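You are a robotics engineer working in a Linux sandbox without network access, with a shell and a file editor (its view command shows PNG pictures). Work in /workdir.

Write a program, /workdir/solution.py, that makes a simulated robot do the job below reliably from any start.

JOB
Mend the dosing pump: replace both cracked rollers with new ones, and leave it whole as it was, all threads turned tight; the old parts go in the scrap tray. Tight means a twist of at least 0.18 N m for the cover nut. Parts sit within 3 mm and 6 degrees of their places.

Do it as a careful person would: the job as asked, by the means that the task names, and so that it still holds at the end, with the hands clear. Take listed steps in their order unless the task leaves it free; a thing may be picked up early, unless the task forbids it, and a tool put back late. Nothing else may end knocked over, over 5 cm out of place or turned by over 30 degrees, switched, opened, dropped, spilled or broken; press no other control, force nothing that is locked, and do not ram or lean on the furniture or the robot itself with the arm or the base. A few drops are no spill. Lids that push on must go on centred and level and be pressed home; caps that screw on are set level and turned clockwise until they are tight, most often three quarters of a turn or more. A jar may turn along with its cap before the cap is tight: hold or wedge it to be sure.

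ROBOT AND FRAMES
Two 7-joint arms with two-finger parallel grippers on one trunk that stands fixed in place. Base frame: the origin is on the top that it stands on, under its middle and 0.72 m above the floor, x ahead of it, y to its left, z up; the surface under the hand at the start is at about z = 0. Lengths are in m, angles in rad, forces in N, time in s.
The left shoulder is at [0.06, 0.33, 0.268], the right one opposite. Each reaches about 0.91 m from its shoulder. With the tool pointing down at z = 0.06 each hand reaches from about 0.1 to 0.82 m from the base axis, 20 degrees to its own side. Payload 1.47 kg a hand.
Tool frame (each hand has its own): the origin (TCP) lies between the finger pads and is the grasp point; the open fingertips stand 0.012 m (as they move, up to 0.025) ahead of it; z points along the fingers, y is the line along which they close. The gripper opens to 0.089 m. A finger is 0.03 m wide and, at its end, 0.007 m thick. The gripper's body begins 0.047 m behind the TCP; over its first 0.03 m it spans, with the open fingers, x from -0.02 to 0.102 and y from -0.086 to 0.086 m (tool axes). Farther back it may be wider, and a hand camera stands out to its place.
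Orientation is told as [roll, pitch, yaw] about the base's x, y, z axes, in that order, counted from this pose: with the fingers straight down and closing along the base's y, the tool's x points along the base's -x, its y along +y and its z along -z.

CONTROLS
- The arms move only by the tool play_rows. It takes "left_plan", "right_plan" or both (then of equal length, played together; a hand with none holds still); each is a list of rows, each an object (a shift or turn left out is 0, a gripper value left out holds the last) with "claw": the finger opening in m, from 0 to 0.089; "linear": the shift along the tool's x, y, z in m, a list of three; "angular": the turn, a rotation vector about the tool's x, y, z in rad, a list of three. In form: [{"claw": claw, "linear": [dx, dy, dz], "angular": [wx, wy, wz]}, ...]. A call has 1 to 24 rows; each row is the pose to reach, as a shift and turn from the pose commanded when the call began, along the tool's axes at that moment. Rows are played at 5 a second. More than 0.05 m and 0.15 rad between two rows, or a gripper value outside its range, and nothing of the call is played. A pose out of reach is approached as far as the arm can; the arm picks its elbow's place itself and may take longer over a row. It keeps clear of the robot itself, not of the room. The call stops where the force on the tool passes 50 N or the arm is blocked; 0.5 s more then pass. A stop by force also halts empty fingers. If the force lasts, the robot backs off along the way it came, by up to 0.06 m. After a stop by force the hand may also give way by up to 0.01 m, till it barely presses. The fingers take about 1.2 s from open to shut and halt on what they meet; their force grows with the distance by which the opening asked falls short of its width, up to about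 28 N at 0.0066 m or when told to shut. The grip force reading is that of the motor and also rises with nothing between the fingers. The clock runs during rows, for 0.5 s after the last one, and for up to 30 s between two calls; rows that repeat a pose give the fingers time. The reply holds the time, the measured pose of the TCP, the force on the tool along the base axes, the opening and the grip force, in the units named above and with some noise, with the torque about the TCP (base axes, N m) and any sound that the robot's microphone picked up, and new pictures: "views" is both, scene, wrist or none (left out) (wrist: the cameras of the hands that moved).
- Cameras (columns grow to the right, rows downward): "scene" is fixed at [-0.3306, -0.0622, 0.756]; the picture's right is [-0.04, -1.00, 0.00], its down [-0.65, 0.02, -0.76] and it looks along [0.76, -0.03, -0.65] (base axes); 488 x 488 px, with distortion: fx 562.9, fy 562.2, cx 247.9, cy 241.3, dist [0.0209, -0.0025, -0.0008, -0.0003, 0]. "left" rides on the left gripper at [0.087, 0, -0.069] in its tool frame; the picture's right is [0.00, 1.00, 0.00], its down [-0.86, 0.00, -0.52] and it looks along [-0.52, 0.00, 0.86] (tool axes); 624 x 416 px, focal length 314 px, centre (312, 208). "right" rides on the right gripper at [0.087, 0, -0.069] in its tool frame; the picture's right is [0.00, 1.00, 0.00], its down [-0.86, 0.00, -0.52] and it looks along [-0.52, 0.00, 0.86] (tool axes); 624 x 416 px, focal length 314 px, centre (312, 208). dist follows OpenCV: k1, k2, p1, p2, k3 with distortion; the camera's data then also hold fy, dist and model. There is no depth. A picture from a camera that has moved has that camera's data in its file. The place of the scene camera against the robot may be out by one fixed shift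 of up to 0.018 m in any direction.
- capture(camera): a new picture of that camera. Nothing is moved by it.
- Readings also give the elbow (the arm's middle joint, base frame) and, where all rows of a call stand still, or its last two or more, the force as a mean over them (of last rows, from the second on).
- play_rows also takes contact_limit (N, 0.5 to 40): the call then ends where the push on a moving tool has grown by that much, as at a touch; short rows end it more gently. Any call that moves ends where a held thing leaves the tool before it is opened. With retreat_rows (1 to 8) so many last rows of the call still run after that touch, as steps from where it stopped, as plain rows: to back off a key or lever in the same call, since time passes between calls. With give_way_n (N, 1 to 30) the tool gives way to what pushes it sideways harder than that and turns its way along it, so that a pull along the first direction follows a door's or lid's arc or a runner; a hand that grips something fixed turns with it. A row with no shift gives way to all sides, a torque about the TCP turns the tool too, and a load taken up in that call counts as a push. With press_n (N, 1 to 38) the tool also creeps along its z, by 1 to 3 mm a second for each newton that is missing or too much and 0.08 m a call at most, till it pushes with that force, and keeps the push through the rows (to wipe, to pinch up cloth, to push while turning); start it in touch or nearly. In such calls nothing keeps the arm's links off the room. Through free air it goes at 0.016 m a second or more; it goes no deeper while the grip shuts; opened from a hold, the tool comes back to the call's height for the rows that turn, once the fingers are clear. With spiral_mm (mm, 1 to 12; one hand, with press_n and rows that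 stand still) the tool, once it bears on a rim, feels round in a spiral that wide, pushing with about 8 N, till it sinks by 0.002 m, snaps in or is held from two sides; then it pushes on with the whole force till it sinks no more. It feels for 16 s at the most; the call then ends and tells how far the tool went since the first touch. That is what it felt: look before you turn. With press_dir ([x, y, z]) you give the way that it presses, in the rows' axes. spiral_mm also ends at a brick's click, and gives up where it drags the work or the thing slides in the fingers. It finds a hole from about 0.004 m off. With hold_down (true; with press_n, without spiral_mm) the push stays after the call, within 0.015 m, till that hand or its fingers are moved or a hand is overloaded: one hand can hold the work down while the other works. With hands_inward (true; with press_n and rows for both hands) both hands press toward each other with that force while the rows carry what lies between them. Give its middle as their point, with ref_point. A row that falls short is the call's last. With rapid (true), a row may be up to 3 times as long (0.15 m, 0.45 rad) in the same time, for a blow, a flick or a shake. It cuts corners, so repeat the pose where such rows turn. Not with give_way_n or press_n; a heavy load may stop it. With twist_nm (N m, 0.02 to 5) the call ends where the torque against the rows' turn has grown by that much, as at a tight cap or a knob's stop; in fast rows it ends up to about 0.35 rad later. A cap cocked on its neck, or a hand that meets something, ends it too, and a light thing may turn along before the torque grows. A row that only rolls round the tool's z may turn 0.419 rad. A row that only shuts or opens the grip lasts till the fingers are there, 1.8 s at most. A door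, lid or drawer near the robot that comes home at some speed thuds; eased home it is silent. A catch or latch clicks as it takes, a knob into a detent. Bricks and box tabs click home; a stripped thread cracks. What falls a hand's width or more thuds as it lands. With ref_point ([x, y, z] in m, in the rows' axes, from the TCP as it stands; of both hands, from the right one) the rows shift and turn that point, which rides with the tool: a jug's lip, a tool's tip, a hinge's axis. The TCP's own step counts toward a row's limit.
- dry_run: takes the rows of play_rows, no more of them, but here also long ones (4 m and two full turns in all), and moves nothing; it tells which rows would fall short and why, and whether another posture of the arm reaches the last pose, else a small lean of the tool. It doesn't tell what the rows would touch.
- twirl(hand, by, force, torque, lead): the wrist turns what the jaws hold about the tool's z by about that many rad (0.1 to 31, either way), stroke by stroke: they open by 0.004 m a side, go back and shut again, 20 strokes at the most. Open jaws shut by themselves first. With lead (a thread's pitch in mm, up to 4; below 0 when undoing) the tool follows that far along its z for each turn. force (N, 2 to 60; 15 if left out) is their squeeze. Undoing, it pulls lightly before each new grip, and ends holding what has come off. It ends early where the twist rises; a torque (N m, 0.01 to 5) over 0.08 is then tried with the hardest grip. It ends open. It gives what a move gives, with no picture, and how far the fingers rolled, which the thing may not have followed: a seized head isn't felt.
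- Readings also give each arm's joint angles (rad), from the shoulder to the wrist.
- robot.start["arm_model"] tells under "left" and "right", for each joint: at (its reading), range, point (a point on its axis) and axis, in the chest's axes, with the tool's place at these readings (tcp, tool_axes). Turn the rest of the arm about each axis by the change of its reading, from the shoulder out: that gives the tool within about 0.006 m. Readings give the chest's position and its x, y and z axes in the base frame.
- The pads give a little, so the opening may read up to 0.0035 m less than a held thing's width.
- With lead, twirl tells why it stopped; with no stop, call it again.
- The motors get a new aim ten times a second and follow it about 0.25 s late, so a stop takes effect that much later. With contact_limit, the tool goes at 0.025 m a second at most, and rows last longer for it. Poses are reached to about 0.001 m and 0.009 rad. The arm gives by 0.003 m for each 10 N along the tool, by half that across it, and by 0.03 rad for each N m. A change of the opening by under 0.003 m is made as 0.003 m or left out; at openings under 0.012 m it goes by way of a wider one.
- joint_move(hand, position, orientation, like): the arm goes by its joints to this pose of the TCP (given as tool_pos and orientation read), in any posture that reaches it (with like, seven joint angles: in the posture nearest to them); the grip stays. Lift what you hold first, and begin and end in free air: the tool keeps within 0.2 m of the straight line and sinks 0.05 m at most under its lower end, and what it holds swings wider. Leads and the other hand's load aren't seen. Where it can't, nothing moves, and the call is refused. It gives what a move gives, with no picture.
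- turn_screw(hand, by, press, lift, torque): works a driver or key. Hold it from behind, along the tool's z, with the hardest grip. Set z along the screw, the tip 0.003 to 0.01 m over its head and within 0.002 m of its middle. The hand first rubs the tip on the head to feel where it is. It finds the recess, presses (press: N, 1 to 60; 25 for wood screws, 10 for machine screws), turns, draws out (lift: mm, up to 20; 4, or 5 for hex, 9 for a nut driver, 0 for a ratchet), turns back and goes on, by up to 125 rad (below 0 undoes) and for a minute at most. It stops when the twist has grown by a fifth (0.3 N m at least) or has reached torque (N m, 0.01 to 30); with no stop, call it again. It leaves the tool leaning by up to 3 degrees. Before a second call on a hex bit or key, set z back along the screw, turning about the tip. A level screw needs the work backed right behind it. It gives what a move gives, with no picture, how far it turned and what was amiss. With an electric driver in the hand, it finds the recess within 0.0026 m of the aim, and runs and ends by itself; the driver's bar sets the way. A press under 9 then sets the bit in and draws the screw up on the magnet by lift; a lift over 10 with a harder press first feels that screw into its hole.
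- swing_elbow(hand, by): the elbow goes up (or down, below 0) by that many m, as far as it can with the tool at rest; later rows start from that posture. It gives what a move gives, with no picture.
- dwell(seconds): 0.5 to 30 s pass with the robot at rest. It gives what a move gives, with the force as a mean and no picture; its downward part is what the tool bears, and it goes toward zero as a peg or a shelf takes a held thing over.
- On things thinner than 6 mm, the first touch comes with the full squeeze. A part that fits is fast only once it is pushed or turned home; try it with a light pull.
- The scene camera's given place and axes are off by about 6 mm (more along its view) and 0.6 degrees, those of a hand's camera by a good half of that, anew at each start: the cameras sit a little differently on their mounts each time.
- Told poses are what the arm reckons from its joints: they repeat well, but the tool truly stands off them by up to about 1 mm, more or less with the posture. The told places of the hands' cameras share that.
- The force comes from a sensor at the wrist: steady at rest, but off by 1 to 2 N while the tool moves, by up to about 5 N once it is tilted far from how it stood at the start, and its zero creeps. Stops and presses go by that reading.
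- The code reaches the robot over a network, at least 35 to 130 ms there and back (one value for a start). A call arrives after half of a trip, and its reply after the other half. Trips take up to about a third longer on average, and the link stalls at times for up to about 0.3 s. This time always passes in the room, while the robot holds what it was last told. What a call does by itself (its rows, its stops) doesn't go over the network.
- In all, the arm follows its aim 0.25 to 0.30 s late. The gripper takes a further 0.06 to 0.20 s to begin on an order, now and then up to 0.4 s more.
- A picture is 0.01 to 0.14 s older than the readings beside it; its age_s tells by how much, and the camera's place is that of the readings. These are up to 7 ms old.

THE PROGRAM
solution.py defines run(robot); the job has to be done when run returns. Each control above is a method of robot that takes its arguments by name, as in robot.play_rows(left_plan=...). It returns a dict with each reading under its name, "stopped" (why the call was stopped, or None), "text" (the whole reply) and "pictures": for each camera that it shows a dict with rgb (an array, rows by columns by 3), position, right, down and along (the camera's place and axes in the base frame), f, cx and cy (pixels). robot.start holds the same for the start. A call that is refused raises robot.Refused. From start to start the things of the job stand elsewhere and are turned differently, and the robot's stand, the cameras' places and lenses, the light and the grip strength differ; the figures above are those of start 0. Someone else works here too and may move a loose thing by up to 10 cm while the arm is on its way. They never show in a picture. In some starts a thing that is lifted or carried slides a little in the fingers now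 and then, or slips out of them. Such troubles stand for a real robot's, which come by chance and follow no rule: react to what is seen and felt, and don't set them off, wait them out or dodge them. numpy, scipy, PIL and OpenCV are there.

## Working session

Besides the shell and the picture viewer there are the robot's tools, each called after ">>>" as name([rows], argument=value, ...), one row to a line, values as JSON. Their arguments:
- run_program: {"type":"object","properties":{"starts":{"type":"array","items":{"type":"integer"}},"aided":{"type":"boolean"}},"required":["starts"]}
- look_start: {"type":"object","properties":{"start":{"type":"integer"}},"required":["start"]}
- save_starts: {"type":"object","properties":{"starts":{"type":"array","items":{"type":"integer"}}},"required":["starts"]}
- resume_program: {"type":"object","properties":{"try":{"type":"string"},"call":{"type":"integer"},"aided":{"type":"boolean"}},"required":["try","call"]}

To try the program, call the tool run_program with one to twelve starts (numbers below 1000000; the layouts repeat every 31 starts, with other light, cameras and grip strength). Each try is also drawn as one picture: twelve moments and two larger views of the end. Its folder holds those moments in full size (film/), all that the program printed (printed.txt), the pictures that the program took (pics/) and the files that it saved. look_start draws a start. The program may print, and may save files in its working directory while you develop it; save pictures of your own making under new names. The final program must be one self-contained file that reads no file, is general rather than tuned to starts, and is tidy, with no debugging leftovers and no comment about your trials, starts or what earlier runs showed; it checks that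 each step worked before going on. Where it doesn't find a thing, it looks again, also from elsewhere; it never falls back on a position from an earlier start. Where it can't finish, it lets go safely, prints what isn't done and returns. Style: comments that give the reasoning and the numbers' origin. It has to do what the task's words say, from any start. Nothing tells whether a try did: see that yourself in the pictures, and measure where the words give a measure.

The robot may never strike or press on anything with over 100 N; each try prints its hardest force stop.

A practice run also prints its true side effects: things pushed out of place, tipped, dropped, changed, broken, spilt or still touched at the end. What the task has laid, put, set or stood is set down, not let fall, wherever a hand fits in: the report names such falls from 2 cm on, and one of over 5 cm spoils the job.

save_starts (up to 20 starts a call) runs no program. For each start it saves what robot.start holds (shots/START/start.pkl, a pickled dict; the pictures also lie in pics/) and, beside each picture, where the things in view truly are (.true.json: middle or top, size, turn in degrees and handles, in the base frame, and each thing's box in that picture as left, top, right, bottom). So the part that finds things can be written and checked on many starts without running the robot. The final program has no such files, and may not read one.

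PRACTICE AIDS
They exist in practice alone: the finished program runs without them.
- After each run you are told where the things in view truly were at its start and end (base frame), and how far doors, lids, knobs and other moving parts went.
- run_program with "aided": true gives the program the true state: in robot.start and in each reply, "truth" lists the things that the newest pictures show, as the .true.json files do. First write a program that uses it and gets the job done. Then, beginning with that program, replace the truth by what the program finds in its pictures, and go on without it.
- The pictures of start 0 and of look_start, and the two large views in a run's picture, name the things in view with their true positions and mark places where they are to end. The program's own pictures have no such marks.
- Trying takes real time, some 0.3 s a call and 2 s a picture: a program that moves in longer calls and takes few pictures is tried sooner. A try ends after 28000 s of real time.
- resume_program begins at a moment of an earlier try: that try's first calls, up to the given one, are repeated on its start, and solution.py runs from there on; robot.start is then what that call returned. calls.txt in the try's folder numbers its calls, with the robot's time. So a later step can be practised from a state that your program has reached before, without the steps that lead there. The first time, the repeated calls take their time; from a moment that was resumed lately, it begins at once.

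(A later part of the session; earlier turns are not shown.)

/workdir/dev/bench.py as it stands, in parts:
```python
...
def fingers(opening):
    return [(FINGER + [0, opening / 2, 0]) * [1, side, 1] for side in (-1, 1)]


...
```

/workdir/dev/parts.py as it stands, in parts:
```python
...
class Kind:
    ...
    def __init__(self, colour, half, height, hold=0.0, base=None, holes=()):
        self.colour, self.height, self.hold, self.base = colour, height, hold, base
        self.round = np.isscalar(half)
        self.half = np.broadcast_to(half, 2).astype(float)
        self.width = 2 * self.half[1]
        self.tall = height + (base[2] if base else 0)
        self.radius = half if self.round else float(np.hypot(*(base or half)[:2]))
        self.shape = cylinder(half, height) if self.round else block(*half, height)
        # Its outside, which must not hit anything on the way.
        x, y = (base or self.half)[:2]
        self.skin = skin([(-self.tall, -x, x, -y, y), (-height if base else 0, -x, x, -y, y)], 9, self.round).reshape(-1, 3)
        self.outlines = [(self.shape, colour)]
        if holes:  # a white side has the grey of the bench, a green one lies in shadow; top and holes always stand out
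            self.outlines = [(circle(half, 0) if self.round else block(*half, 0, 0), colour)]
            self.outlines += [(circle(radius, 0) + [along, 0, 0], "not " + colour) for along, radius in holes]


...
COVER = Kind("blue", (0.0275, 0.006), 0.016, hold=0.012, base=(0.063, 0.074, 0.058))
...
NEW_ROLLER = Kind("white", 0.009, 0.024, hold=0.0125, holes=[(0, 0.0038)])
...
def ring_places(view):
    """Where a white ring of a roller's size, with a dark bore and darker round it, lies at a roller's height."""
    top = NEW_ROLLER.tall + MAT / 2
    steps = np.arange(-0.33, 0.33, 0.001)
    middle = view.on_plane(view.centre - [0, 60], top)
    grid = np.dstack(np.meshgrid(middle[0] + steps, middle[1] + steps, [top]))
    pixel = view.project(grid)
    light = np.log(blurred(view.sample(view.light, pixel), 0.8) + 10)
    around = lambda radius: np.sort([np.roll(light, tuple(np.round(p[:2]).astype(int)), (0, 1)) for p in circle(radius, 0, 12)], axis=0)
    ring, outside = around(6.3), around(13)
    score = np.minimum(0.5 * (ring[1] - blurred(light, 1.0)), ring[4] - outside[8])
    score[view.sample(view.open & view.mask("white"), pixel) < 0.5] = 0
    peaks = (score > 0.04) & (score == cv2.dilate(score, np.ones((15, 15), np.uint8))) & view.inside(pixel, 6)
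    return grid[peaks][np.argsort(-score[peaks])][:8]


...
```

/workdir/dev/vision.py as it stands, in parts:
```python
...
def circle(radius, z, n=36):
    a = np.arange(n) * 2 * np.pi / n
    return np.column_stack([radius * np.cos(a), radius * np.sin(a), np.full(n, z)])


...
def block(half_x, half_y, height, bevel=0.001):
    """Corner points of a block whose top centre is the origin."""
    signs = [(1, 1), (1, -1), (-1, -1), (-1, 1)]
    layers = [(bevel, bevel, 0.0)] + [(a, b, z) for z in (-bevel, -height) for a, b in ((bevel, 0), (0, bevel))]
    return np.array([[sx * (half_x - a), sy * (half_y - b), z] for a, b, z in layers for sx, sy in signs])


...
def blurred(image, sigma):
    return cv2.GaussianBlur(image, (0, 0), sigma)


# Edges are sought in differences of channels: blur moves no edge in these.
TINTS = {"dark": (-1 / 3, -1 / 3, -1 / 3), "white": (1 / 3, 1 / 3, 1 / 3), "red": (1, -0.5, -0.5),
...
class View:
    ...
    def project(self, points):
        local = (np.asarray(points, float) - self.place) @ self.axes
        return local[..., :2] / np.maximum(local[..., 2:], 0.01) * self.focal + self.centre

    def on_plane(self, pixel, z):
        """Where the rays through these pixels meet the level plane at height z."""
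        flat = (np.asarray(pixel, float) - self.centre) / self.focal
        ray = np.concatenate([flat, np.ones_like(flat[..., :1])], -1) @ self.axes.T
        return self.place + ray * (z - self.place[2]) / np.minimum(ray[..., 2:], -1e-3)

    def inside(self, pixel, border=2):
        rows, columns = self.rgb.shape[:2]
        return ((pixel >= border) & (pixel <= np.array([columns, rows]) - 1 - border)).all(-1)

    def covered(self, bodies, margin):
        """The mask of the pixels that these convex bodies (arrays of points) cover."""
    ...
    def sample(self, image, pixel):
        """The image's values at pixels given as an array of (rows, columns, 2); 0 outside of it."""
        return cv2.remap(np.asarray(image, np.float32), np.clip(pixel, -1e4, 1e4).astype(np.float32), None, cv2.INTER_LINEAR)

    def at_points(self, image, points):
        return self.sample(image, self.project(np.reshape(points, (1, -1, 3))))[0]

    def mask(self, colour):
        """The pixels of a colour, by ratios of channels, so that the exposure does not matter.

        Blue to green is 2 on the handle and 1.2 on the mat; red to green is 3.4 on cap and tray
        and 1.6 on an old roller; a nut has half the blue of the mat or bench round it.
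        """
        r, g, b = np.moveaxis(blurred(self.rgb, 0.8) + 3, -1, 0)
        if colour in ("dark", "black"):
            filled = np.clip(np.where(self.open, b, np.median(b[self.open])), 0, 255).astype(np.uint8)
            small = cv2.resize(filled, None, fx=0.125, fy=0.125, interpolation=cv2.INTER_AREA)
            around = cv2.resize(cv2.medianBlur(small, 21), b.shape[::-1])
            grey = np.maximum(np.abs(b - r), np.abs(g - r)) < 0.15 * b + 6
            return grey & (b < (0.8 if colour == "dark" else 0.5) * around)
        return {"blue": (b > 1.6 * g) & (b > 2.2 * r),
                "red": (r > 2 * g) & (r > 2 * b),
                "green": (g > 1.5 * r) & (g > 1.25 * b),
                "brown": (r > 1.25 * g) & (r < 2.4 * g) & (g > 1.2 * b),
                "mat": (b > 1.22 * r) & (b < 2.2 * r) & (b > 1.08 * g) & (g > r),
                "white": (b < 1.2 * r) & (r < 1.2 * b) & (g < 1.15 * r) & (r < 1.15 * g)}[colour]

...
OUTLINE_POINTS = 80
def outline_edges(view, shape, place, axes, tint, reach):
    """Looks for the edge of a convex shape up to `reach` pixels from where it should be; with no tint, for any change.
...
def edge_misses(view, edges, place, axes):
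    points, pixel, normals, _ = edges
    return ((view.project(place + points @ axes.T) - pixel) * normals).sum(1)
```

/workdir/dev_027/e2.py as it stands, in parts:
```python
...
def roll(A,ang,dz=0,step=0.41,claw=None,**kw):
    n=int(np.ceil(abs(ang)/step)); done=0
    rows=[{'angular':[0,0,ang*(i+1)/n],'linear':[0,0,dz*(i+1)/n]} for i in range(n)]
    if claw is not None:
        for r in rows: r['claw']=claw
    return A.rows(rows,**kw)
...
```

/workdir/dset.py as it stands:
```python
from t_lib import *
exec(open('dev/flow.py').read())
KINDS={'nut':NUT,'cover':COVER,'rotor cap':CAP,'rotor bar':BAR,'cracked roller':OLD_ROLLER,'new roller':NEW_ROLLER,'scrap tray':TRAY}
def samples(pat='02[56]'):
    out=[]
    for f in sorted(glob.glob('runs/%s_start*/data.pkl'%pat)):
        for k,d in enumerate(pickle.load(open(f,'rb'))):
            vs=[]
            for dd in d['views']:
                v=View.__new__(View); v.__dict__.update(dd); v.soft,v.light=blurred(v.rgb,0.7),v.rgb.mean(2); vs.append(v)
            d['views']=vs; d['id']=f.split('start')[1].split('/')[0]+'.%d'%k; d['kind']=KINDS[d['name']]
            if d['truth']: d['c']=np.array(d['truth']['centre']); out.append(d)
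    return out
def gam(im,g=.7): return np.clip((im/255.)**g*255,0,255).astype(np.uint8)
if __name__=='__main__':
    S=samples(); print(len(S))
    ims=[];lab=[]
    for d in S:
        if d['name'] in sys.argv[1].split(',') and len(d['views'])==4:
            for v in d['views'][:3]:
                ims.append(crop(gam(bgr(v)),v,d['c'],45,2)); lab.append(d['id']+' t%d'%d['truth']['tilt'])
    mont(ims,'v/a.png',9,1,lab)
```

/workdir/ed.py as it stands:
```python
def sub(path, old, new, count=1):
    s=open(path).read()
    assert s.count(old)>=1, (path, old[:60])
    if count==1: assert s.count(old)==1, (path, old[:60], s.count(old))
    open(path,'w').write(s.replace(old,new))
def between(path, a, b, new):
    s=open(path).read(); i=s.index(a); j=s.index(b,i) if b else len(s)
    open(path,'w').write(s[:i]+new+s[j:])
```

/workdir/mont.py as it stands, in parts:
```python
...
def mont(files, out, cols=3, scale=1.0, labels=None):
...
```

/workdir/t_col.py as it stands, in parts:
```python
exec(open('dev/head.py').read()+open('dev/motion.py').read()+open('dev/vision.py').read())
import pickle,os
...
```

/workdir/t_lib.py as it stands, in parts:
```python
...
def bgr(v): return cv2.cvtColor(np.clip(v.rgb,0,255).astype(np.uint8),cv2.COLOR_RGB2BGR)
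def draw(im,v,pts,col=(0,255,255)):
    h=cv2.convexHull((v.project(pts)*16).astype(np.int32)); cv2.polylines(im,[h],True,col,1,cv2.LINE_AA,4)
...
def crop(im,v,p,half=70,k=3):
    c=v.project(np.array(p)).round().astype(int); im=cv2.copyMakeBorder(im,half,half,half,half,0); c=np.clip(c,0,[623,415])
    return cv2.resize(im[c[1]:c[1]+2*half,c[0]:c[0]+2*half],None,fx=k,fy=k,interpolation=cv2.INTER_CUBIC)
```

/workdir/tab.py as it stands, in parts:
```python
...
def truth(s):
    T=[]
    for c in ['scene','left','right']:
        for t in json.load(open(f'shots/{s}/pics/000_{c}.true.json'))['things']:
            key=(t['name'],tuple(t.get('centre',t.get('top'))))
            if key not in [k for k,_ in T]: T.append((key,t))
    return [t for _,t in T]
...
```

View /workdir/v/a.png

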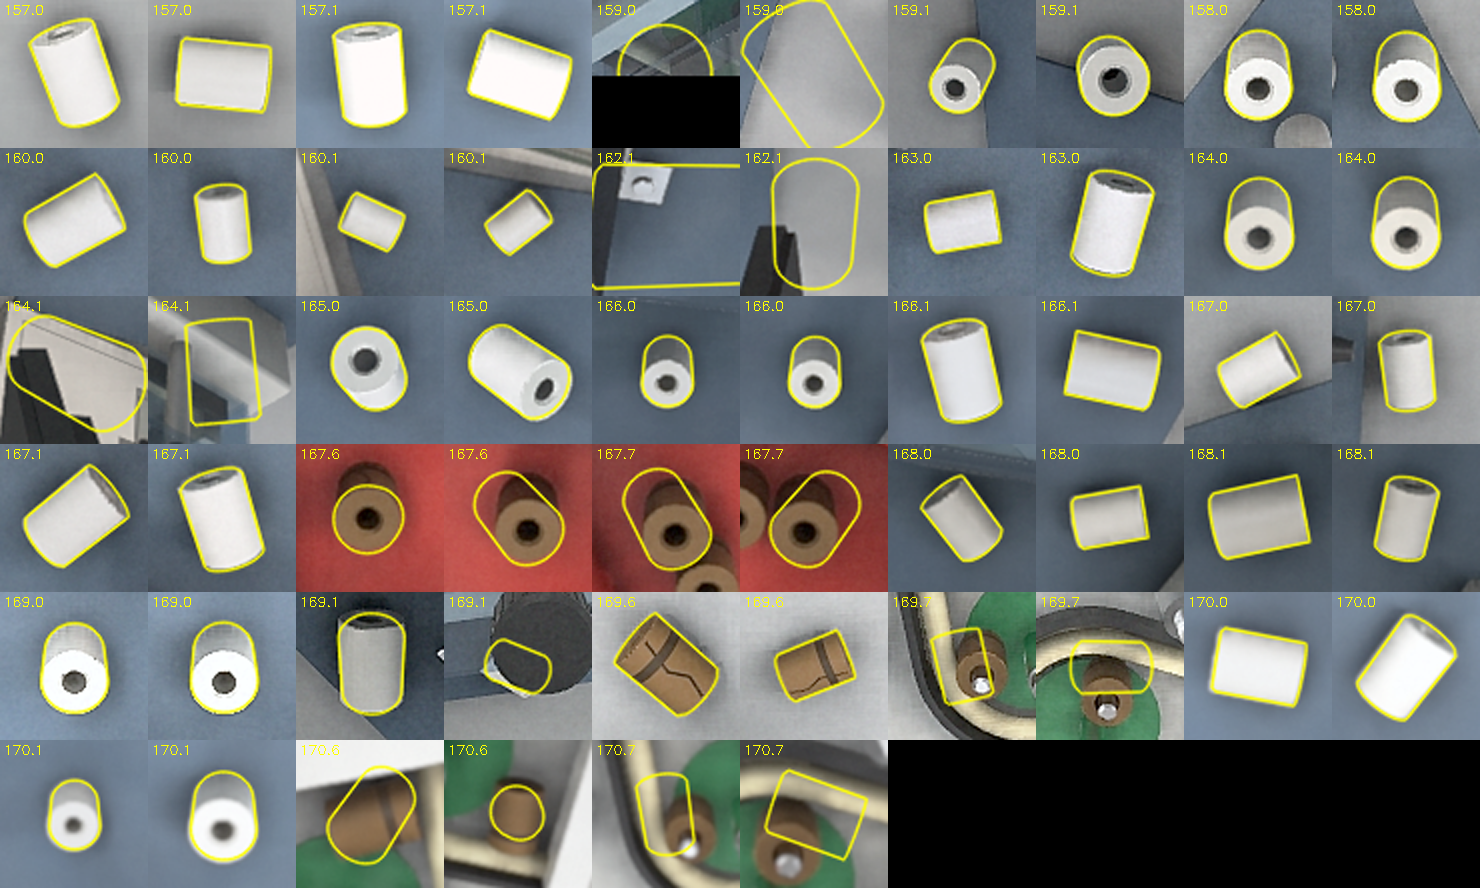

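```bash
cd /workdir && cat > dev/astray.py <<'E'


# ---------------------------------------------------------------- parts that lie anyhow

def likeness(view, kind):
    """For each pixel, from 0 to 1, how much it has the part's colour."""
    if kind is not NEW_ROLLER:
        return view.mask(kind.colour).astype(np.float32)
    light = np.log(view.light + 10)  # its lit side is a fifth brighter than the bench, at the least
    return view.mask("white") * np.clip(6 * (light - np.log(view.background(view.light) + 10)), 0, 1)


def patches(view, kind, distance):
    """For each pixel, how much it is the middle of a patch of the part's colour and size that stands by itself."""
    scale = view.focal / distance
    image = blurred(likeness(view, kind) * view.open, 0.5 * scale * np.sqrt(kind.half.prod()))
    return image - ring_values(image, 1.8 * scale * kind.half[0])[9]


def attitudes(kind):
    """Ways that a part may lie, close enough together for a fit to get from one of them to the truth."""
    if kind.round:
        angles = [(0, 0)] + [(np.pi / 2, yaw) for yaw in np.arange(6) * np.pi / 6] + [(0.7, yaw) for yaw in np.arange(4) * np.pi / 2]
    else:
        angles = [(tilt, yaw) for tilt in (0, np.pi / 2) for yaw in np.arange(8) * np.pi / 8]
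    return [Rot.from_euler("xz", pair).as_matrix() for pair in angles]


def facing(view, middle, axes):
    """The cosine between a part's top and the way to the camera; below 0 its bottom is seen."""
    return axes[:, 2] @ (view.place - middle) / np.linalg.norm(view.place - middle)


def fit_attitude(views, kind, middle, axes, reaches):
    """Shifts and turns the model freely until its outlines lie on the edges of all these pictures."""
    for reach in reaches:
        edges = []
        for view in views:
            outlines = [(kind.shape + [0, 0, kind.height / 2], None)]
            side = facing(view, middle, axes)
            if abs(side) > 0.3:
                outlines += [(shape + [0, 0, np.sign(side) * kind.height / 2], tint) for shape, tint in kind.face]
            edges += [(view, outline_edges(view, shape, middle, axes, tint, reach)) for shape, tint in outlines]

        def misses(x):
            moved = Rot.from_rotvec(x[3:]).as_matrix() @ axes
            return np.concatenate([edge_misses(view, found, middle + x[:3], moved) for view, found in edges])

        x = least_squares(lambda x: np.concatenate([misses(x), x * [100, 100, 100, 3, 3, 3]]), np.zeros(6), loss="soft_l1",
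                          f_scale=reach / 6, x_scale=[1e-3] * 3 + [0.1] * 3, max_nfev=8).x
        share = (np.abs(misses(x)) < 1.0).sum() / sum(max(found[3], 0.5 * OUTLINE_POINTS) for _, found in edges)
        middle, axes = middle + x[:3], Rot.from_rotvec(x[3:]).as_matrix() @ axes
    return share, middle, axes


def filled(view, image, kind, middle, axes):
    """How much more of the part's colour lies within its outline than in a band round it."""
    body = [middle + (kind.shape + [0, 0, kind.height / 2]) @ axes.T]
    inner = view.covered(body, 0)
    band = view.covered(body, 8) & ~inner
    return (image[inner].sum() - image[band].sum()) / max(inner.sum(), 1)
E
python3 - <<'E'
from ed import *
sub('dev/vision.py','''            filled = np.clip(np.where(self.open, b, np.median(b[self.open])), 0, 255).astype(np.uint8)
            small = cv2.resize(filled, None, fx=0.125, fy=0.125, interpolation=cv2.INTER_AREA)
            around = cv2.resize(cv2.medianBlur(small, 21), b.shape[::-1])
''','')
sub('dev/vision.py','(0.8 if colour == "dark" else 0.5) * around)','(0.8 if colour == "dark" else 0.5) * self.background(b))')
sub('dev/vision.py','''    def mask(self, colour):''','''    def background(self, image):
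        """The median of a channel over a quarter of the picture's width round each pixel, without the fingers."""
        filled = np.clip(np.where(self.open, image, np.median(image[self.open])), 0, 255).astype(np.uint8)
        small = cv2.resize(filled, None, fx=0.125, fy=0.125, interpolation=cv2.INTER_AREA)
        return cv2.resize(cv2.medianBlur(small, 21), image.shape[::-1]).astype(np.float32)

    def mask(self, colour):''')
sub('dev/vision.py','''# Edges are sought''','''def ring_values(image, radius):
    """For each pixel the image's twelve values on a ring round it, least first."""
    return np.sort([np.roll(image, tuple(np.round(p[:2]).astype(int)), (0, 1)) for p in circle(radius, 0, 12)], axis=0)


def peaks(image, least):
    """The pixels (column, row) of an image's peaks, highest first."""
    found = (image > least) & (image == cv2.dilate(image, np.ones((15, 15), np.uint8)))
    return np.argwhere(found)[np.argsort(-image[found]), ::-1]


# Edges are sought''')
sub('dev/parts.py','''    around = lambda radius: np.sort([np.roll(light, tuple(np.round(p[:2]).astype(int)), (0, 1)) for p in circle(radius, 0, 12)], axis=0)
    ring, outside = around(6.3), around(13)
''','''    ring, outside = ring_values(light, 6.3), ring_values(light, 13)
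''')
sub('dev/parts.py','''    score[view.sample(view.open & view.mask("white"), pixel) < 0.5] = 0
    peaks = (score > 0.04) & (score == cv2.dilate(score, np.ones((15, 15), np.uint8))) & view.inside(pixel, 6)
    return grid[peaks][np.argsort(-score[peaks])][:8]
''','''    score *= (view.sample(view.open & view.mask("white"), pixel) > 0.5) & view.inside(pixel, 6)
    return [grid[row, column] for column, row in peaks(score, 0.04)[:8]]
''')
sub('dev/parts.py','''        self.outlines = [(self.shape, colour)]
''','''        self.outlines = [(self.shape, colour)]
        self.face = [(circle(half, 0) if self.round else block(*half, 0, 0), None)]
        self.face += [(circle(radius, 0) + [along, 0, 0], "dark") for along, radius in holes]
''')
E
cat > t22.py <<'E'
from dset import *
import time
S=samples()
ims=[];lab=[]
for d in S:
    if (sys.argv[1]!='all' and d['name'] not in sys.argv[1].split(',')) or len(d['views'])<3: continue
    kind=d['kind']; wide=d['views'][-4] if len(d['views'])>=4 else d['views'][0]; close=d['views'][-3:] if len(d['views'])>=4 else d['views'][1:]
    c=d['c']+([0,0,0.029] if kind is COVER else 0)
    r=patches(wide,kind,wide.place[2]-0.04); pk=peaks(r,0.15)
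    dist=np.linalg.norm(pk-wide.project(c),axis=1) if len(pk) else np.array([999]); k=int(np.argmin(dist))
    s='%s %s t%d  peaks %d rank %d off %.0f val %s'%(d['id'],d['name'][-7:],d['truth']['tilt'],len(pk),k,dist[k],np.round([r[p[1],p[0]] for p in pk[:k+1]][-1:],2))
    if dist[k]>(60 if not kind.round else 15): s+=' MISS%s'%wide.open[tuple(np.clip(wide.project(c).astype(int),0,[623,415])[::-1])]; px=wide.project(c)
    else: px=pk[k]
    t=time.time()
    ray=np.array([wide.on_plane(px,z) for z in np.arange(0.004,min(c[2]+.04,0.16),0.002)])
    mid=ray[np.argmax(sum(v.at_points(patches(v,kind,0.18),ray) for v in close))]
    L=[likeness(v,kind) for v in close]
    fill=lambda f:np.mean([filled(v,l,kind,*f[1:]) for v,l in zip(close,L)])
    sc=lambda f:-(f[0]+float(sys.argv[2])*fill(f))
    fits=sorted((fit_attitude(close,kind,mid,a,(10,6) if kind.round else (24,12,6)) for a in attitudes(kind)),key=sc)
    f=min((fit_attitude(close,kind,*f[1:],(5,3,3)) for f in fits[:4]),key=sc); sh,m,ax=f
    tilt=np.degrees(np.arccos(abs(ax[2,2])))
    print(s,'| ray',np.round((mid-c)*1000),'fit',np.round((m-c)*1000,1),'tilt %.0f share %.2f fill %.2f %.1fs'%(tilt,sh,fill(f),time.time()-t),'BAD' if np.linalg.norm(m-c)>.003 or abs(tilt-min(d['truth']['tilt'],180-d['truth']['tilt']))>8 else '')
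    for v in close[:2]:
        im=gam(bgr(v)); draw(im,v,m+(kind.shape+[0,0,kind.height/2])@ax.T); ims.append(crop(im,v,m,75 if not kind.round else 37,1 if not kind.round else 2)[:148,:148]); lab.append(d['id'])
mont(ims,'v/a.png',10,1,lab)
E
python3 t22.py all 1
```

```text
157.0  roller t90  peaks 40 rank 1 off 3 val [0.77] | ray [-2.  1.  5.] fit [-0.8  0.5  0.9] tilt 89 share 0.67 fill 0.82 0.4s 
157.1  roller t90  peaks 60 rank 0 off 1 val [0.78] | ray [-1.  1.  0.] fit [0.5 0.3 0.2] tilt 88 share 0.81 fill 0.94 0.4s 
157.2 nut t0  peaks 33 rank 3 off 4 val [0.57] | ray [ -1.  -2. -10.] fit [-0.5  0.9 -0.6] tilt 1 share 0.75 fill 0.85 0.4s 
157.3 nut t87  peaks 35 rank 0 off 2 val [0.73] | ray [-1. -0. -4.] fit [-0.6  0.  -0.6] tilt 87 share 0.77 fill 0.88 0.4s 
157.4 tor cap t90  peaks 1 rank 0 off 2 val [0.82] | ray [-1.  2.  2.] fit [-3.2  2.4  1.8] tilt 77 share 0.35 fill 0.61 0.4s BAD
157.5 tor bar t0  peaks 2 rank 0 off 16 val [0.89] | ray [ -7.   3. -44.] fit [ -4.3   6.  -34.1] tilt 6 share 0.23 fill 0.40 1.1s BAD
159.0  roller t90  peaks 36 rank 0 off 1 val [0.75] | ray [ 5. -4. 21.] fit [ 0.1 -0.1  1.7] tilt 87 share 0.57 fill 0.41 0.5s 
159.1  roller t14  peaks 51 rank 14 off 3 val [0.45] | ray [-0. -3.  4.] fit [-0.3 -0.8 -0.4] tilt 13 share 0.91 fill 0.68 0.5s 
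159.2 cover t0  peaks 2 rank 1 off 12 val [0.82] | ray [ 8. -1.  2.] fit [-0.2 -0.8 -0.5] tilt 1 share 0.72 fill 0.86 0.6s 
158.0  roller t0  peaks 43 rank 3 off 0 val [0.49] | ray [ 0.  1. -1.] fit [-0.5  0.6 -0.2] tilt 0 share 0.81 fill 0.66 0.5s 
160.0  roller t90  peaks 33 rank 0 off 1 val [0.75] | ray [-0.  2.  2.] fit [ 0.6  0.5 -0.1] tilt 90 share 0.73 fill 0.93 0.4s 
160.1  roller t90  peaks 35 rank 5 off 2 val [0.56] | ray [-2. -1.  2.] fit [-0.2  0.4  0.3] tilt 88 share 0.67 fill 0.87 0.4s 
160.2 nut t0  peaks 34 rank 6 off 1 val [0.44] | ray [-0.  0. -6.] fit [ 0.1  0.3 -0.9] tilt 0 share 0.77 fill 0.75 0.4s 
160.3 nut t0  peaks 30 rank 0 off 2 val [0.7] | ray [-1. -1.  4.] fit [ 0.6 -0.1 -0.6] tilt 1 share 0.71 fill 0.88 0.4s 
160.4 cover t68  peaks 1 rank 0 off 21 val [0.97] | ray [-22.  13. -31.] fit [-24.5  10.7 -19.3] tilt 78 share 0.85 fill 0.84 0.6s BAD
162.1  roller t0  peaks 60 rank 38 off 3 val [0.38] | ray [ 1. -3.  8.] fit [-0.  -0.9  0.1] tilt 0 share 0.77 fill 0.48 0.5s 
162.2 cover t6  peaks 1 rank 0 off 14 val [0.84] | ray [-11.   1.   2.] fit [ 2.   1.  -0.4] tilt 5 share 0.75 fill 0.87 0.6s 
163.0  roller t90  peaks 50 rank 1 off 1 val [0.78] | ray [-1. -0.  0.] fit [-1.  -0.1  1.3] tilt 88 share 0.62 fill 0.89 0.4s 
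164.0  roller t0  peaks 47 rank 0 off 1 val [0.69] | ray [-1.  0.  3.] fit [ 0.1 -0.1 -0.2] tilt 0 share 0.82 fill 0.80 0.5s 
164.1  roller t90  peaks 51 rank 8 off 84 val [0.44] MISSTrue | ray [-3. -0.  9.] fit [-0.4  0.5 -0.3] tilt 90 share 0.62 fill 0.48 0.5s 
164.2 nut t0  peaks 30 rank 8 off 5 val [0.4] | ray [-3. -1.  8.] fit [ 0.1 -0.4 -0.6] tilt 1 share 0.79 fill 0.75 0.4s 
164.3 nut t87  peaks 31 rank 0 off 0 val [0.77] | ray [ 1.  0. -6.] fit [ 0.8 -0.3 -0.3] tilt 85 share 0.79 fill 0.80 0.4s 
165.0  roller t37  peaks 42 rank 0 off 1 val [0.74] | ray [ 0. -1.  0.] fit [ 1.4 -0.7 -0.7] tilt 38 share 0.74 fill 0.90 0.5s 
165.1 cover t0  peaks 2 rank 1 off 6 val [0.82] | ray [-0.  4.  1.] fit [ 0.9  0.1 -0.4] tilt 3 share 0.60 fill 0.87 0.6s 
166.0  roller t0  peaks 36 rank 21 off 6 val [0.27] | ray [3. 6. 5.] fit [ 0.4  0.6 -0.5] tilt 0 share 0.84 fill 0.69 0.5s 
166.1  roller t90  peaks 32 rank 0 off 1 val [0.79] | ray [1. 1. 2.] fit [0.2 0.6 0.8] tilt 90 share 0.70 fill 0.93 0.5s 
166.2 nut t0  peaks 30 rank 0 off 3 val [0.83] | ray [ 3. -0. -5.] fit [ 1.2  0.2 -0.7] tilt 3 share 0.79 fill 0.78 0.4s 
166.3 nut t0  peaks 35 rank 6 off 1 val [0.56] | ray [-1.  0.  0.] fit [ 1.1 -0.2 -0.7] tilt 4 share 0.62 fill 0.72 0.4s 
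166.4 tor cap t180  peaks 0 rank 0 off 999 val [] MISSFalse | ray [-1.  0.  2.] fit [1.1 0.4 2.8] tilt 20 share 0.83 fill 0.76 0.4s BAD
166.5 tor bar t0  peaks 1 rank 0 off 14 val [0.89] | ray [ -2.   4. -50.] fit [  2.2   5.6 -42.2] tilt 18 share 0.12 fill 0.44 1.0s BAD
167.0  roller t90  peaks 107 rank 0 off 2 val [0.71] | ray [-1.  1.  5.] fit [-0.5  0.   1. ] tilt 87 share 0.64 fill 0.68 0.5s 
167.1  roller t90  peaks 35 rank 0 off 1 val [0.78] | ray [-0. -1. -2.] fit [-0.8 -0.3  1.2] tilt 87 share 0.70 fill 0.92 0.4s 
167.2 nut t88  peaks 34 rank 20 off 7 val [0.26] | ray [-2. -5.  0.] fit [-0.3  0.2  0.2] tilt 86 share 0.81 fill 0.67 0.4s 
167.3 nut t0  peaks 31 rank 6 off 4 val [0.5] | ray [-3. -1.  0.] fit [-0.6 -0.2 -0.6] tilt 0 share 0.79 fill 0.88 0.4s 
167.4 tor cap t0  peaks 1 rank 0 off 1 val [0.79] | ray [-1.  1.  2.] fit [-0.6  0.3 -1.4] tilt 0 share 0.85 fill 0.86 0.4s 
167.5 tor bar t180  peaks 5 rank 2 off 8 val [0.7] | ray [-5. -8.  0.] fit [ -6.8 -10.6   1. ] tilt 3 share 0.26 fill 0.64 1.0s BAD
167.6  roller t0  peaks 2 rank 0 off 2 val [0.86] | ray [ 1. -2.  5.] fit [-0.1 -0.6 -0.3] tilt 0 share 0.97 fill 0.90 0.4s 
167.7  roller t0  peaks 2 rank 0 off 5 val [0.65] | ray [-1. -3. 11.] fit [-0.9 -0.4  0.8] tilt 0 share 0.91 fill 0.68 0.4s 
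168.0  roller t90  peaks 34 rank 0 off 1 val [0.78] | ray [-0.  0.  2.] fit [-0.5  0.3  0.4] tilt 90 share 0.71 fill 0.89 0.5s 
168.1  roller t90  peaks 47 rank 0 off 1 val [0.78] | ray [-1.  0.  2.] fit [-0.5  0.6  0.7] tilt 90 share 0.74 fill 0.93 0.4s 
168.3 cover t0  peaks 2 rank 1 off 10 val [0.82] | ray [ 7. -0.  0.] fit [ 0.2  0.2 -0.2] tilt 2 share 0.71 fill 0.86 0.6s 
169.0  roller t0  peaks 34 rank 0 off 1 val [0.62] | ray [-1. -0.  1.] fit [-0.7 -0.2 -0.1] tilt 0 share 0.80 fill 0.81 0.5s 
169.1  roller t90  peaks 41 rank 0 off 4 val [0.75] | ray [-1. -4.  2.] fit [ 1.  -0.6 -3.3] tilt 80 share 0.38 fill 0.42 0.3s BAD
169.2 nut t0  peaks 26 rank 9 off 4 val [0.45] | ray [-1. -3.  0.] fit [-0.9  0.3 -0.3] tilt 2 share 0.78 fill 0.82 0.3s 
169.3 nut t180  peaks 28 rank 0 off 2 val [0.59] | ray [ 5.  0. -5.] fit [-0.4  0.6  0.2] tilt 0 share 0.87 fill 0.29 0.4s 
169.4 tor cap t90  peaks 2 rank 0 off 1 val [0.83] | ray [-1.  0. -0.] fit [-0.8  0.2 -0.5] tilt 89 share 0.79 fill 0.83 0.4s 
169.5 tor bar t0  peaks 3 rank 1 off 10 val [0.65] | ray [-0. 12.  2.] fit [-1.2  8.7  0.7] tilt 39 share 0.24 fill 0.57 1.0s BAD
169.6  roller t90  peaks 2 rank 0 off 2 val [0.7] | ray [ 2. -0. -1.] fit [-0.4  0.6 -0.3] tilt 90 share 0.95 fill 0.83 0.4s 
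169.7  roller t0  peaks 2 rank 1 off 2 val [0.52] | ray [-2. -1. -3.] fit [ 0.1 -2.  -4. ] tilt 68 share 0.37 fill 0.47 0.4s BAD
170.0  roller t90  peaks 41 rank 1 off 7 val [0.74] | ray [-6.  6. -8.] fit [-0.5  0.6 -0.3] tilt 89 share 0.68 fill 0.92 0.4s 
170.1  roller t0  peaks 36 rank 0 off 6 val [0.76] | ray [-4.  2.  7.] fit [-0.5  1.4 -1.2] tilt 0 share 0.65 fill 0.79 0.5s 
170.2 nut t0  peaks 30 rank 0 off 5 val [0.81] | ray [-5.  3. -6.] fit [-0.6  1.2 -0.9] tilt 5 share 0.79 fill 0.89 0.4s 
170.3 nut t87  peaks 23 rank 1 off 5 val [0.83] | ray [ 1.  4. -9.] fit [ 0.   0.9 -6.7] tilt 12 share 0.47 fill 0.41 0.3s BAD
170.4 tor cap t0  peaks 1 rank 0 off 4 val [0.78] | ray [-2.  3. -4.] fit [-0.1  0.9 -1.9] tilt 2 share 0.70 fill 0.85 0.4s 
170.5 tor bar t180  peaks 3 rank 0 off 4 val [0.74] | ray [-1. -4. -2.] fit [-0.2  0.7 -0.8] tilt 2 share 0.72 fill 0.92 1.0s 
170.6  roller t90  peaks 2 rank 0 off 5 val [0.74] | ray [-3.  2. -4.] fit [-2.8  4.3  0.7] tilt 75 share 0.46 fill 0.65 0.3s BAD
170.7  roller t0  peaks 2 rank 1 off 3 val [0.45] | ray [-3. -0. -5.] fit [-0.9 -2.6 -2.9] tilt 85 share 0.47 fill 0.43 0.3s BAD
```

```bash
cd /workdir && cat >> dev/astray.py <<'E'


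def nestle(views, images, kind, middle, axes):
    """The place within 12 mm at which most of the body, turned this way, has the part's colour in all pictures."""
    steps = np.linspace(-0.012, 0.012, 9)
    places = middle + np.stack(np.meshgrid(steps, steps, steps), -1).reshape(-1, 3)
    points = places[:, None] + 0.9 * (kind.shape[::3] + [0, 0, kind.height / 2]) @ axes.T
    score = sum(view.sample(image, view.project(points)).mean(1) for view, image in zip(views, images))
    return places[np.argmax(score - 10 * np.linalg.norm(places - middle, axis=1))]
E
python3 - <<'E'
from ed import *
sub('t22.py','''fit_attitude(close,kind,mid,a,(10,6) if kind.round else (24,12,6))''','''fit_attitude(close,kind,nestle(close,LB,kind,mid,a),a,(8,5) if kind.round else (14,8,5))''')
sub('t22.py','''    fill=lambda''','''    LB=[blurred(l,3) for l in L]
    fill=lambda''')
sub('t22.py','np.arange(0.004,min(c[2]+.04,0.16),0.002)','np.arange(max(0.004,c[2]-.02),min(c[2]+.04,0.16),0.002)')
E
python3 t22.py all 1 > v/o.txt; grep BAD v/o.txt; grep -c . v/o.txt; grep "bar" v/o.txt
```

```text
159.0  roller t90  peaks 36 rank 0 off 1 val [0.75] | ray [ 5. -4. 21.] fit [ 1.6 -2.1  8.1] tilt 47 share 0.28 fill 0.42 0.5s BAD
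160.4 cover t68  peaks 1 rank 0 off 21 val [0.97] | ray [-20.  10. -20.] fit [-24.5  10.7 -19.3] tilt 78 share 0.85 fill 0.84 0.6s BAD
164.1  roller t90  peaks 51 rank 8 off 84 val [0.44] MISSTrue | ray [-3. -0.  9.] fit [-1.4  1.3  3.1] tilt 47 share 0.27 fill 0.35 0.5s BAD
166.4 tor cap t180  peaks 0 rank 0 off 999 val [] MISSFalse | ray [-1.  0.  2.] fit [-0.2 -0.5  3. ] tilt 20 share 0.80 fill 0.76 0.5s BAD
167.7  roller t0  peaks 2 rank 0 off 5 val [0.65] | ray [-1. -3. 11.] fit [ 0.6 -0.7 -1.1] tilt 12 share 0.38 fill 0.49 0.4s BAD
169.1  roller t90  peaks 41 rank 0 off 4 val [0.75] | ray [-1. -4.  2.] fit [ 3.4 -2.8 -7.5] tilt 73 share 0.47 fill 0.38 0.3s BAD
169.7  roller t0  peaks 2 rank 1 off 2 val [0.52] | ray [-2. -1. -2.] fit [-0.7  1.6 -8.4] tilt 33 share 0.34 fill 0.45 0.4s BAD
170.3 nut t87  peaks 23 rank 1 off 5 val [0.83] | ray [ 1.  4. -9.] fit [ 0.4  1.  -4.2] tilt 86 share 0.67 fill 0.29 0.4s BAD
57
157.5 tor bar t0  peaks 2 rank 0 off 16 val [0.89] | ray [ -8.   7. -20.] fit [-0.6  1.   0.7] tilt 1 share 0.56 fill 0.65 1.0s 
166.5 tor bar t0  peaks 1 rank 0 off 14 val [0.89] | ray [ -3.   9. -20.] fit [0.6 0.4 0.1] tilt 0 share 0.59 fill 0.67 1.0s 
167.5 tor bar t180  peaks 5 rank 2 off 8 val [0.7] | ray [-5. -8.  0.] fit [-0.1 -0.5  0.6] tilt 2 share 0.85 fill 0.91 1.0s 
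169.5 tor bar t0  peaks 3 rank 1 off 10 val [0.65] | ray [-0. 12.  2.] fit [-0.5  0.6 -0.2] tilt 2 share 0.52 fill 0.67 1.0s 
170.5 tor bar t180  peaks 3 rank 0 off 4 val [0.74] | ray [-1. -4. -2.] fit [-0.2  0.7 -0.8] tilt 2 share 0.72 fill 0.92 1.0s 
```

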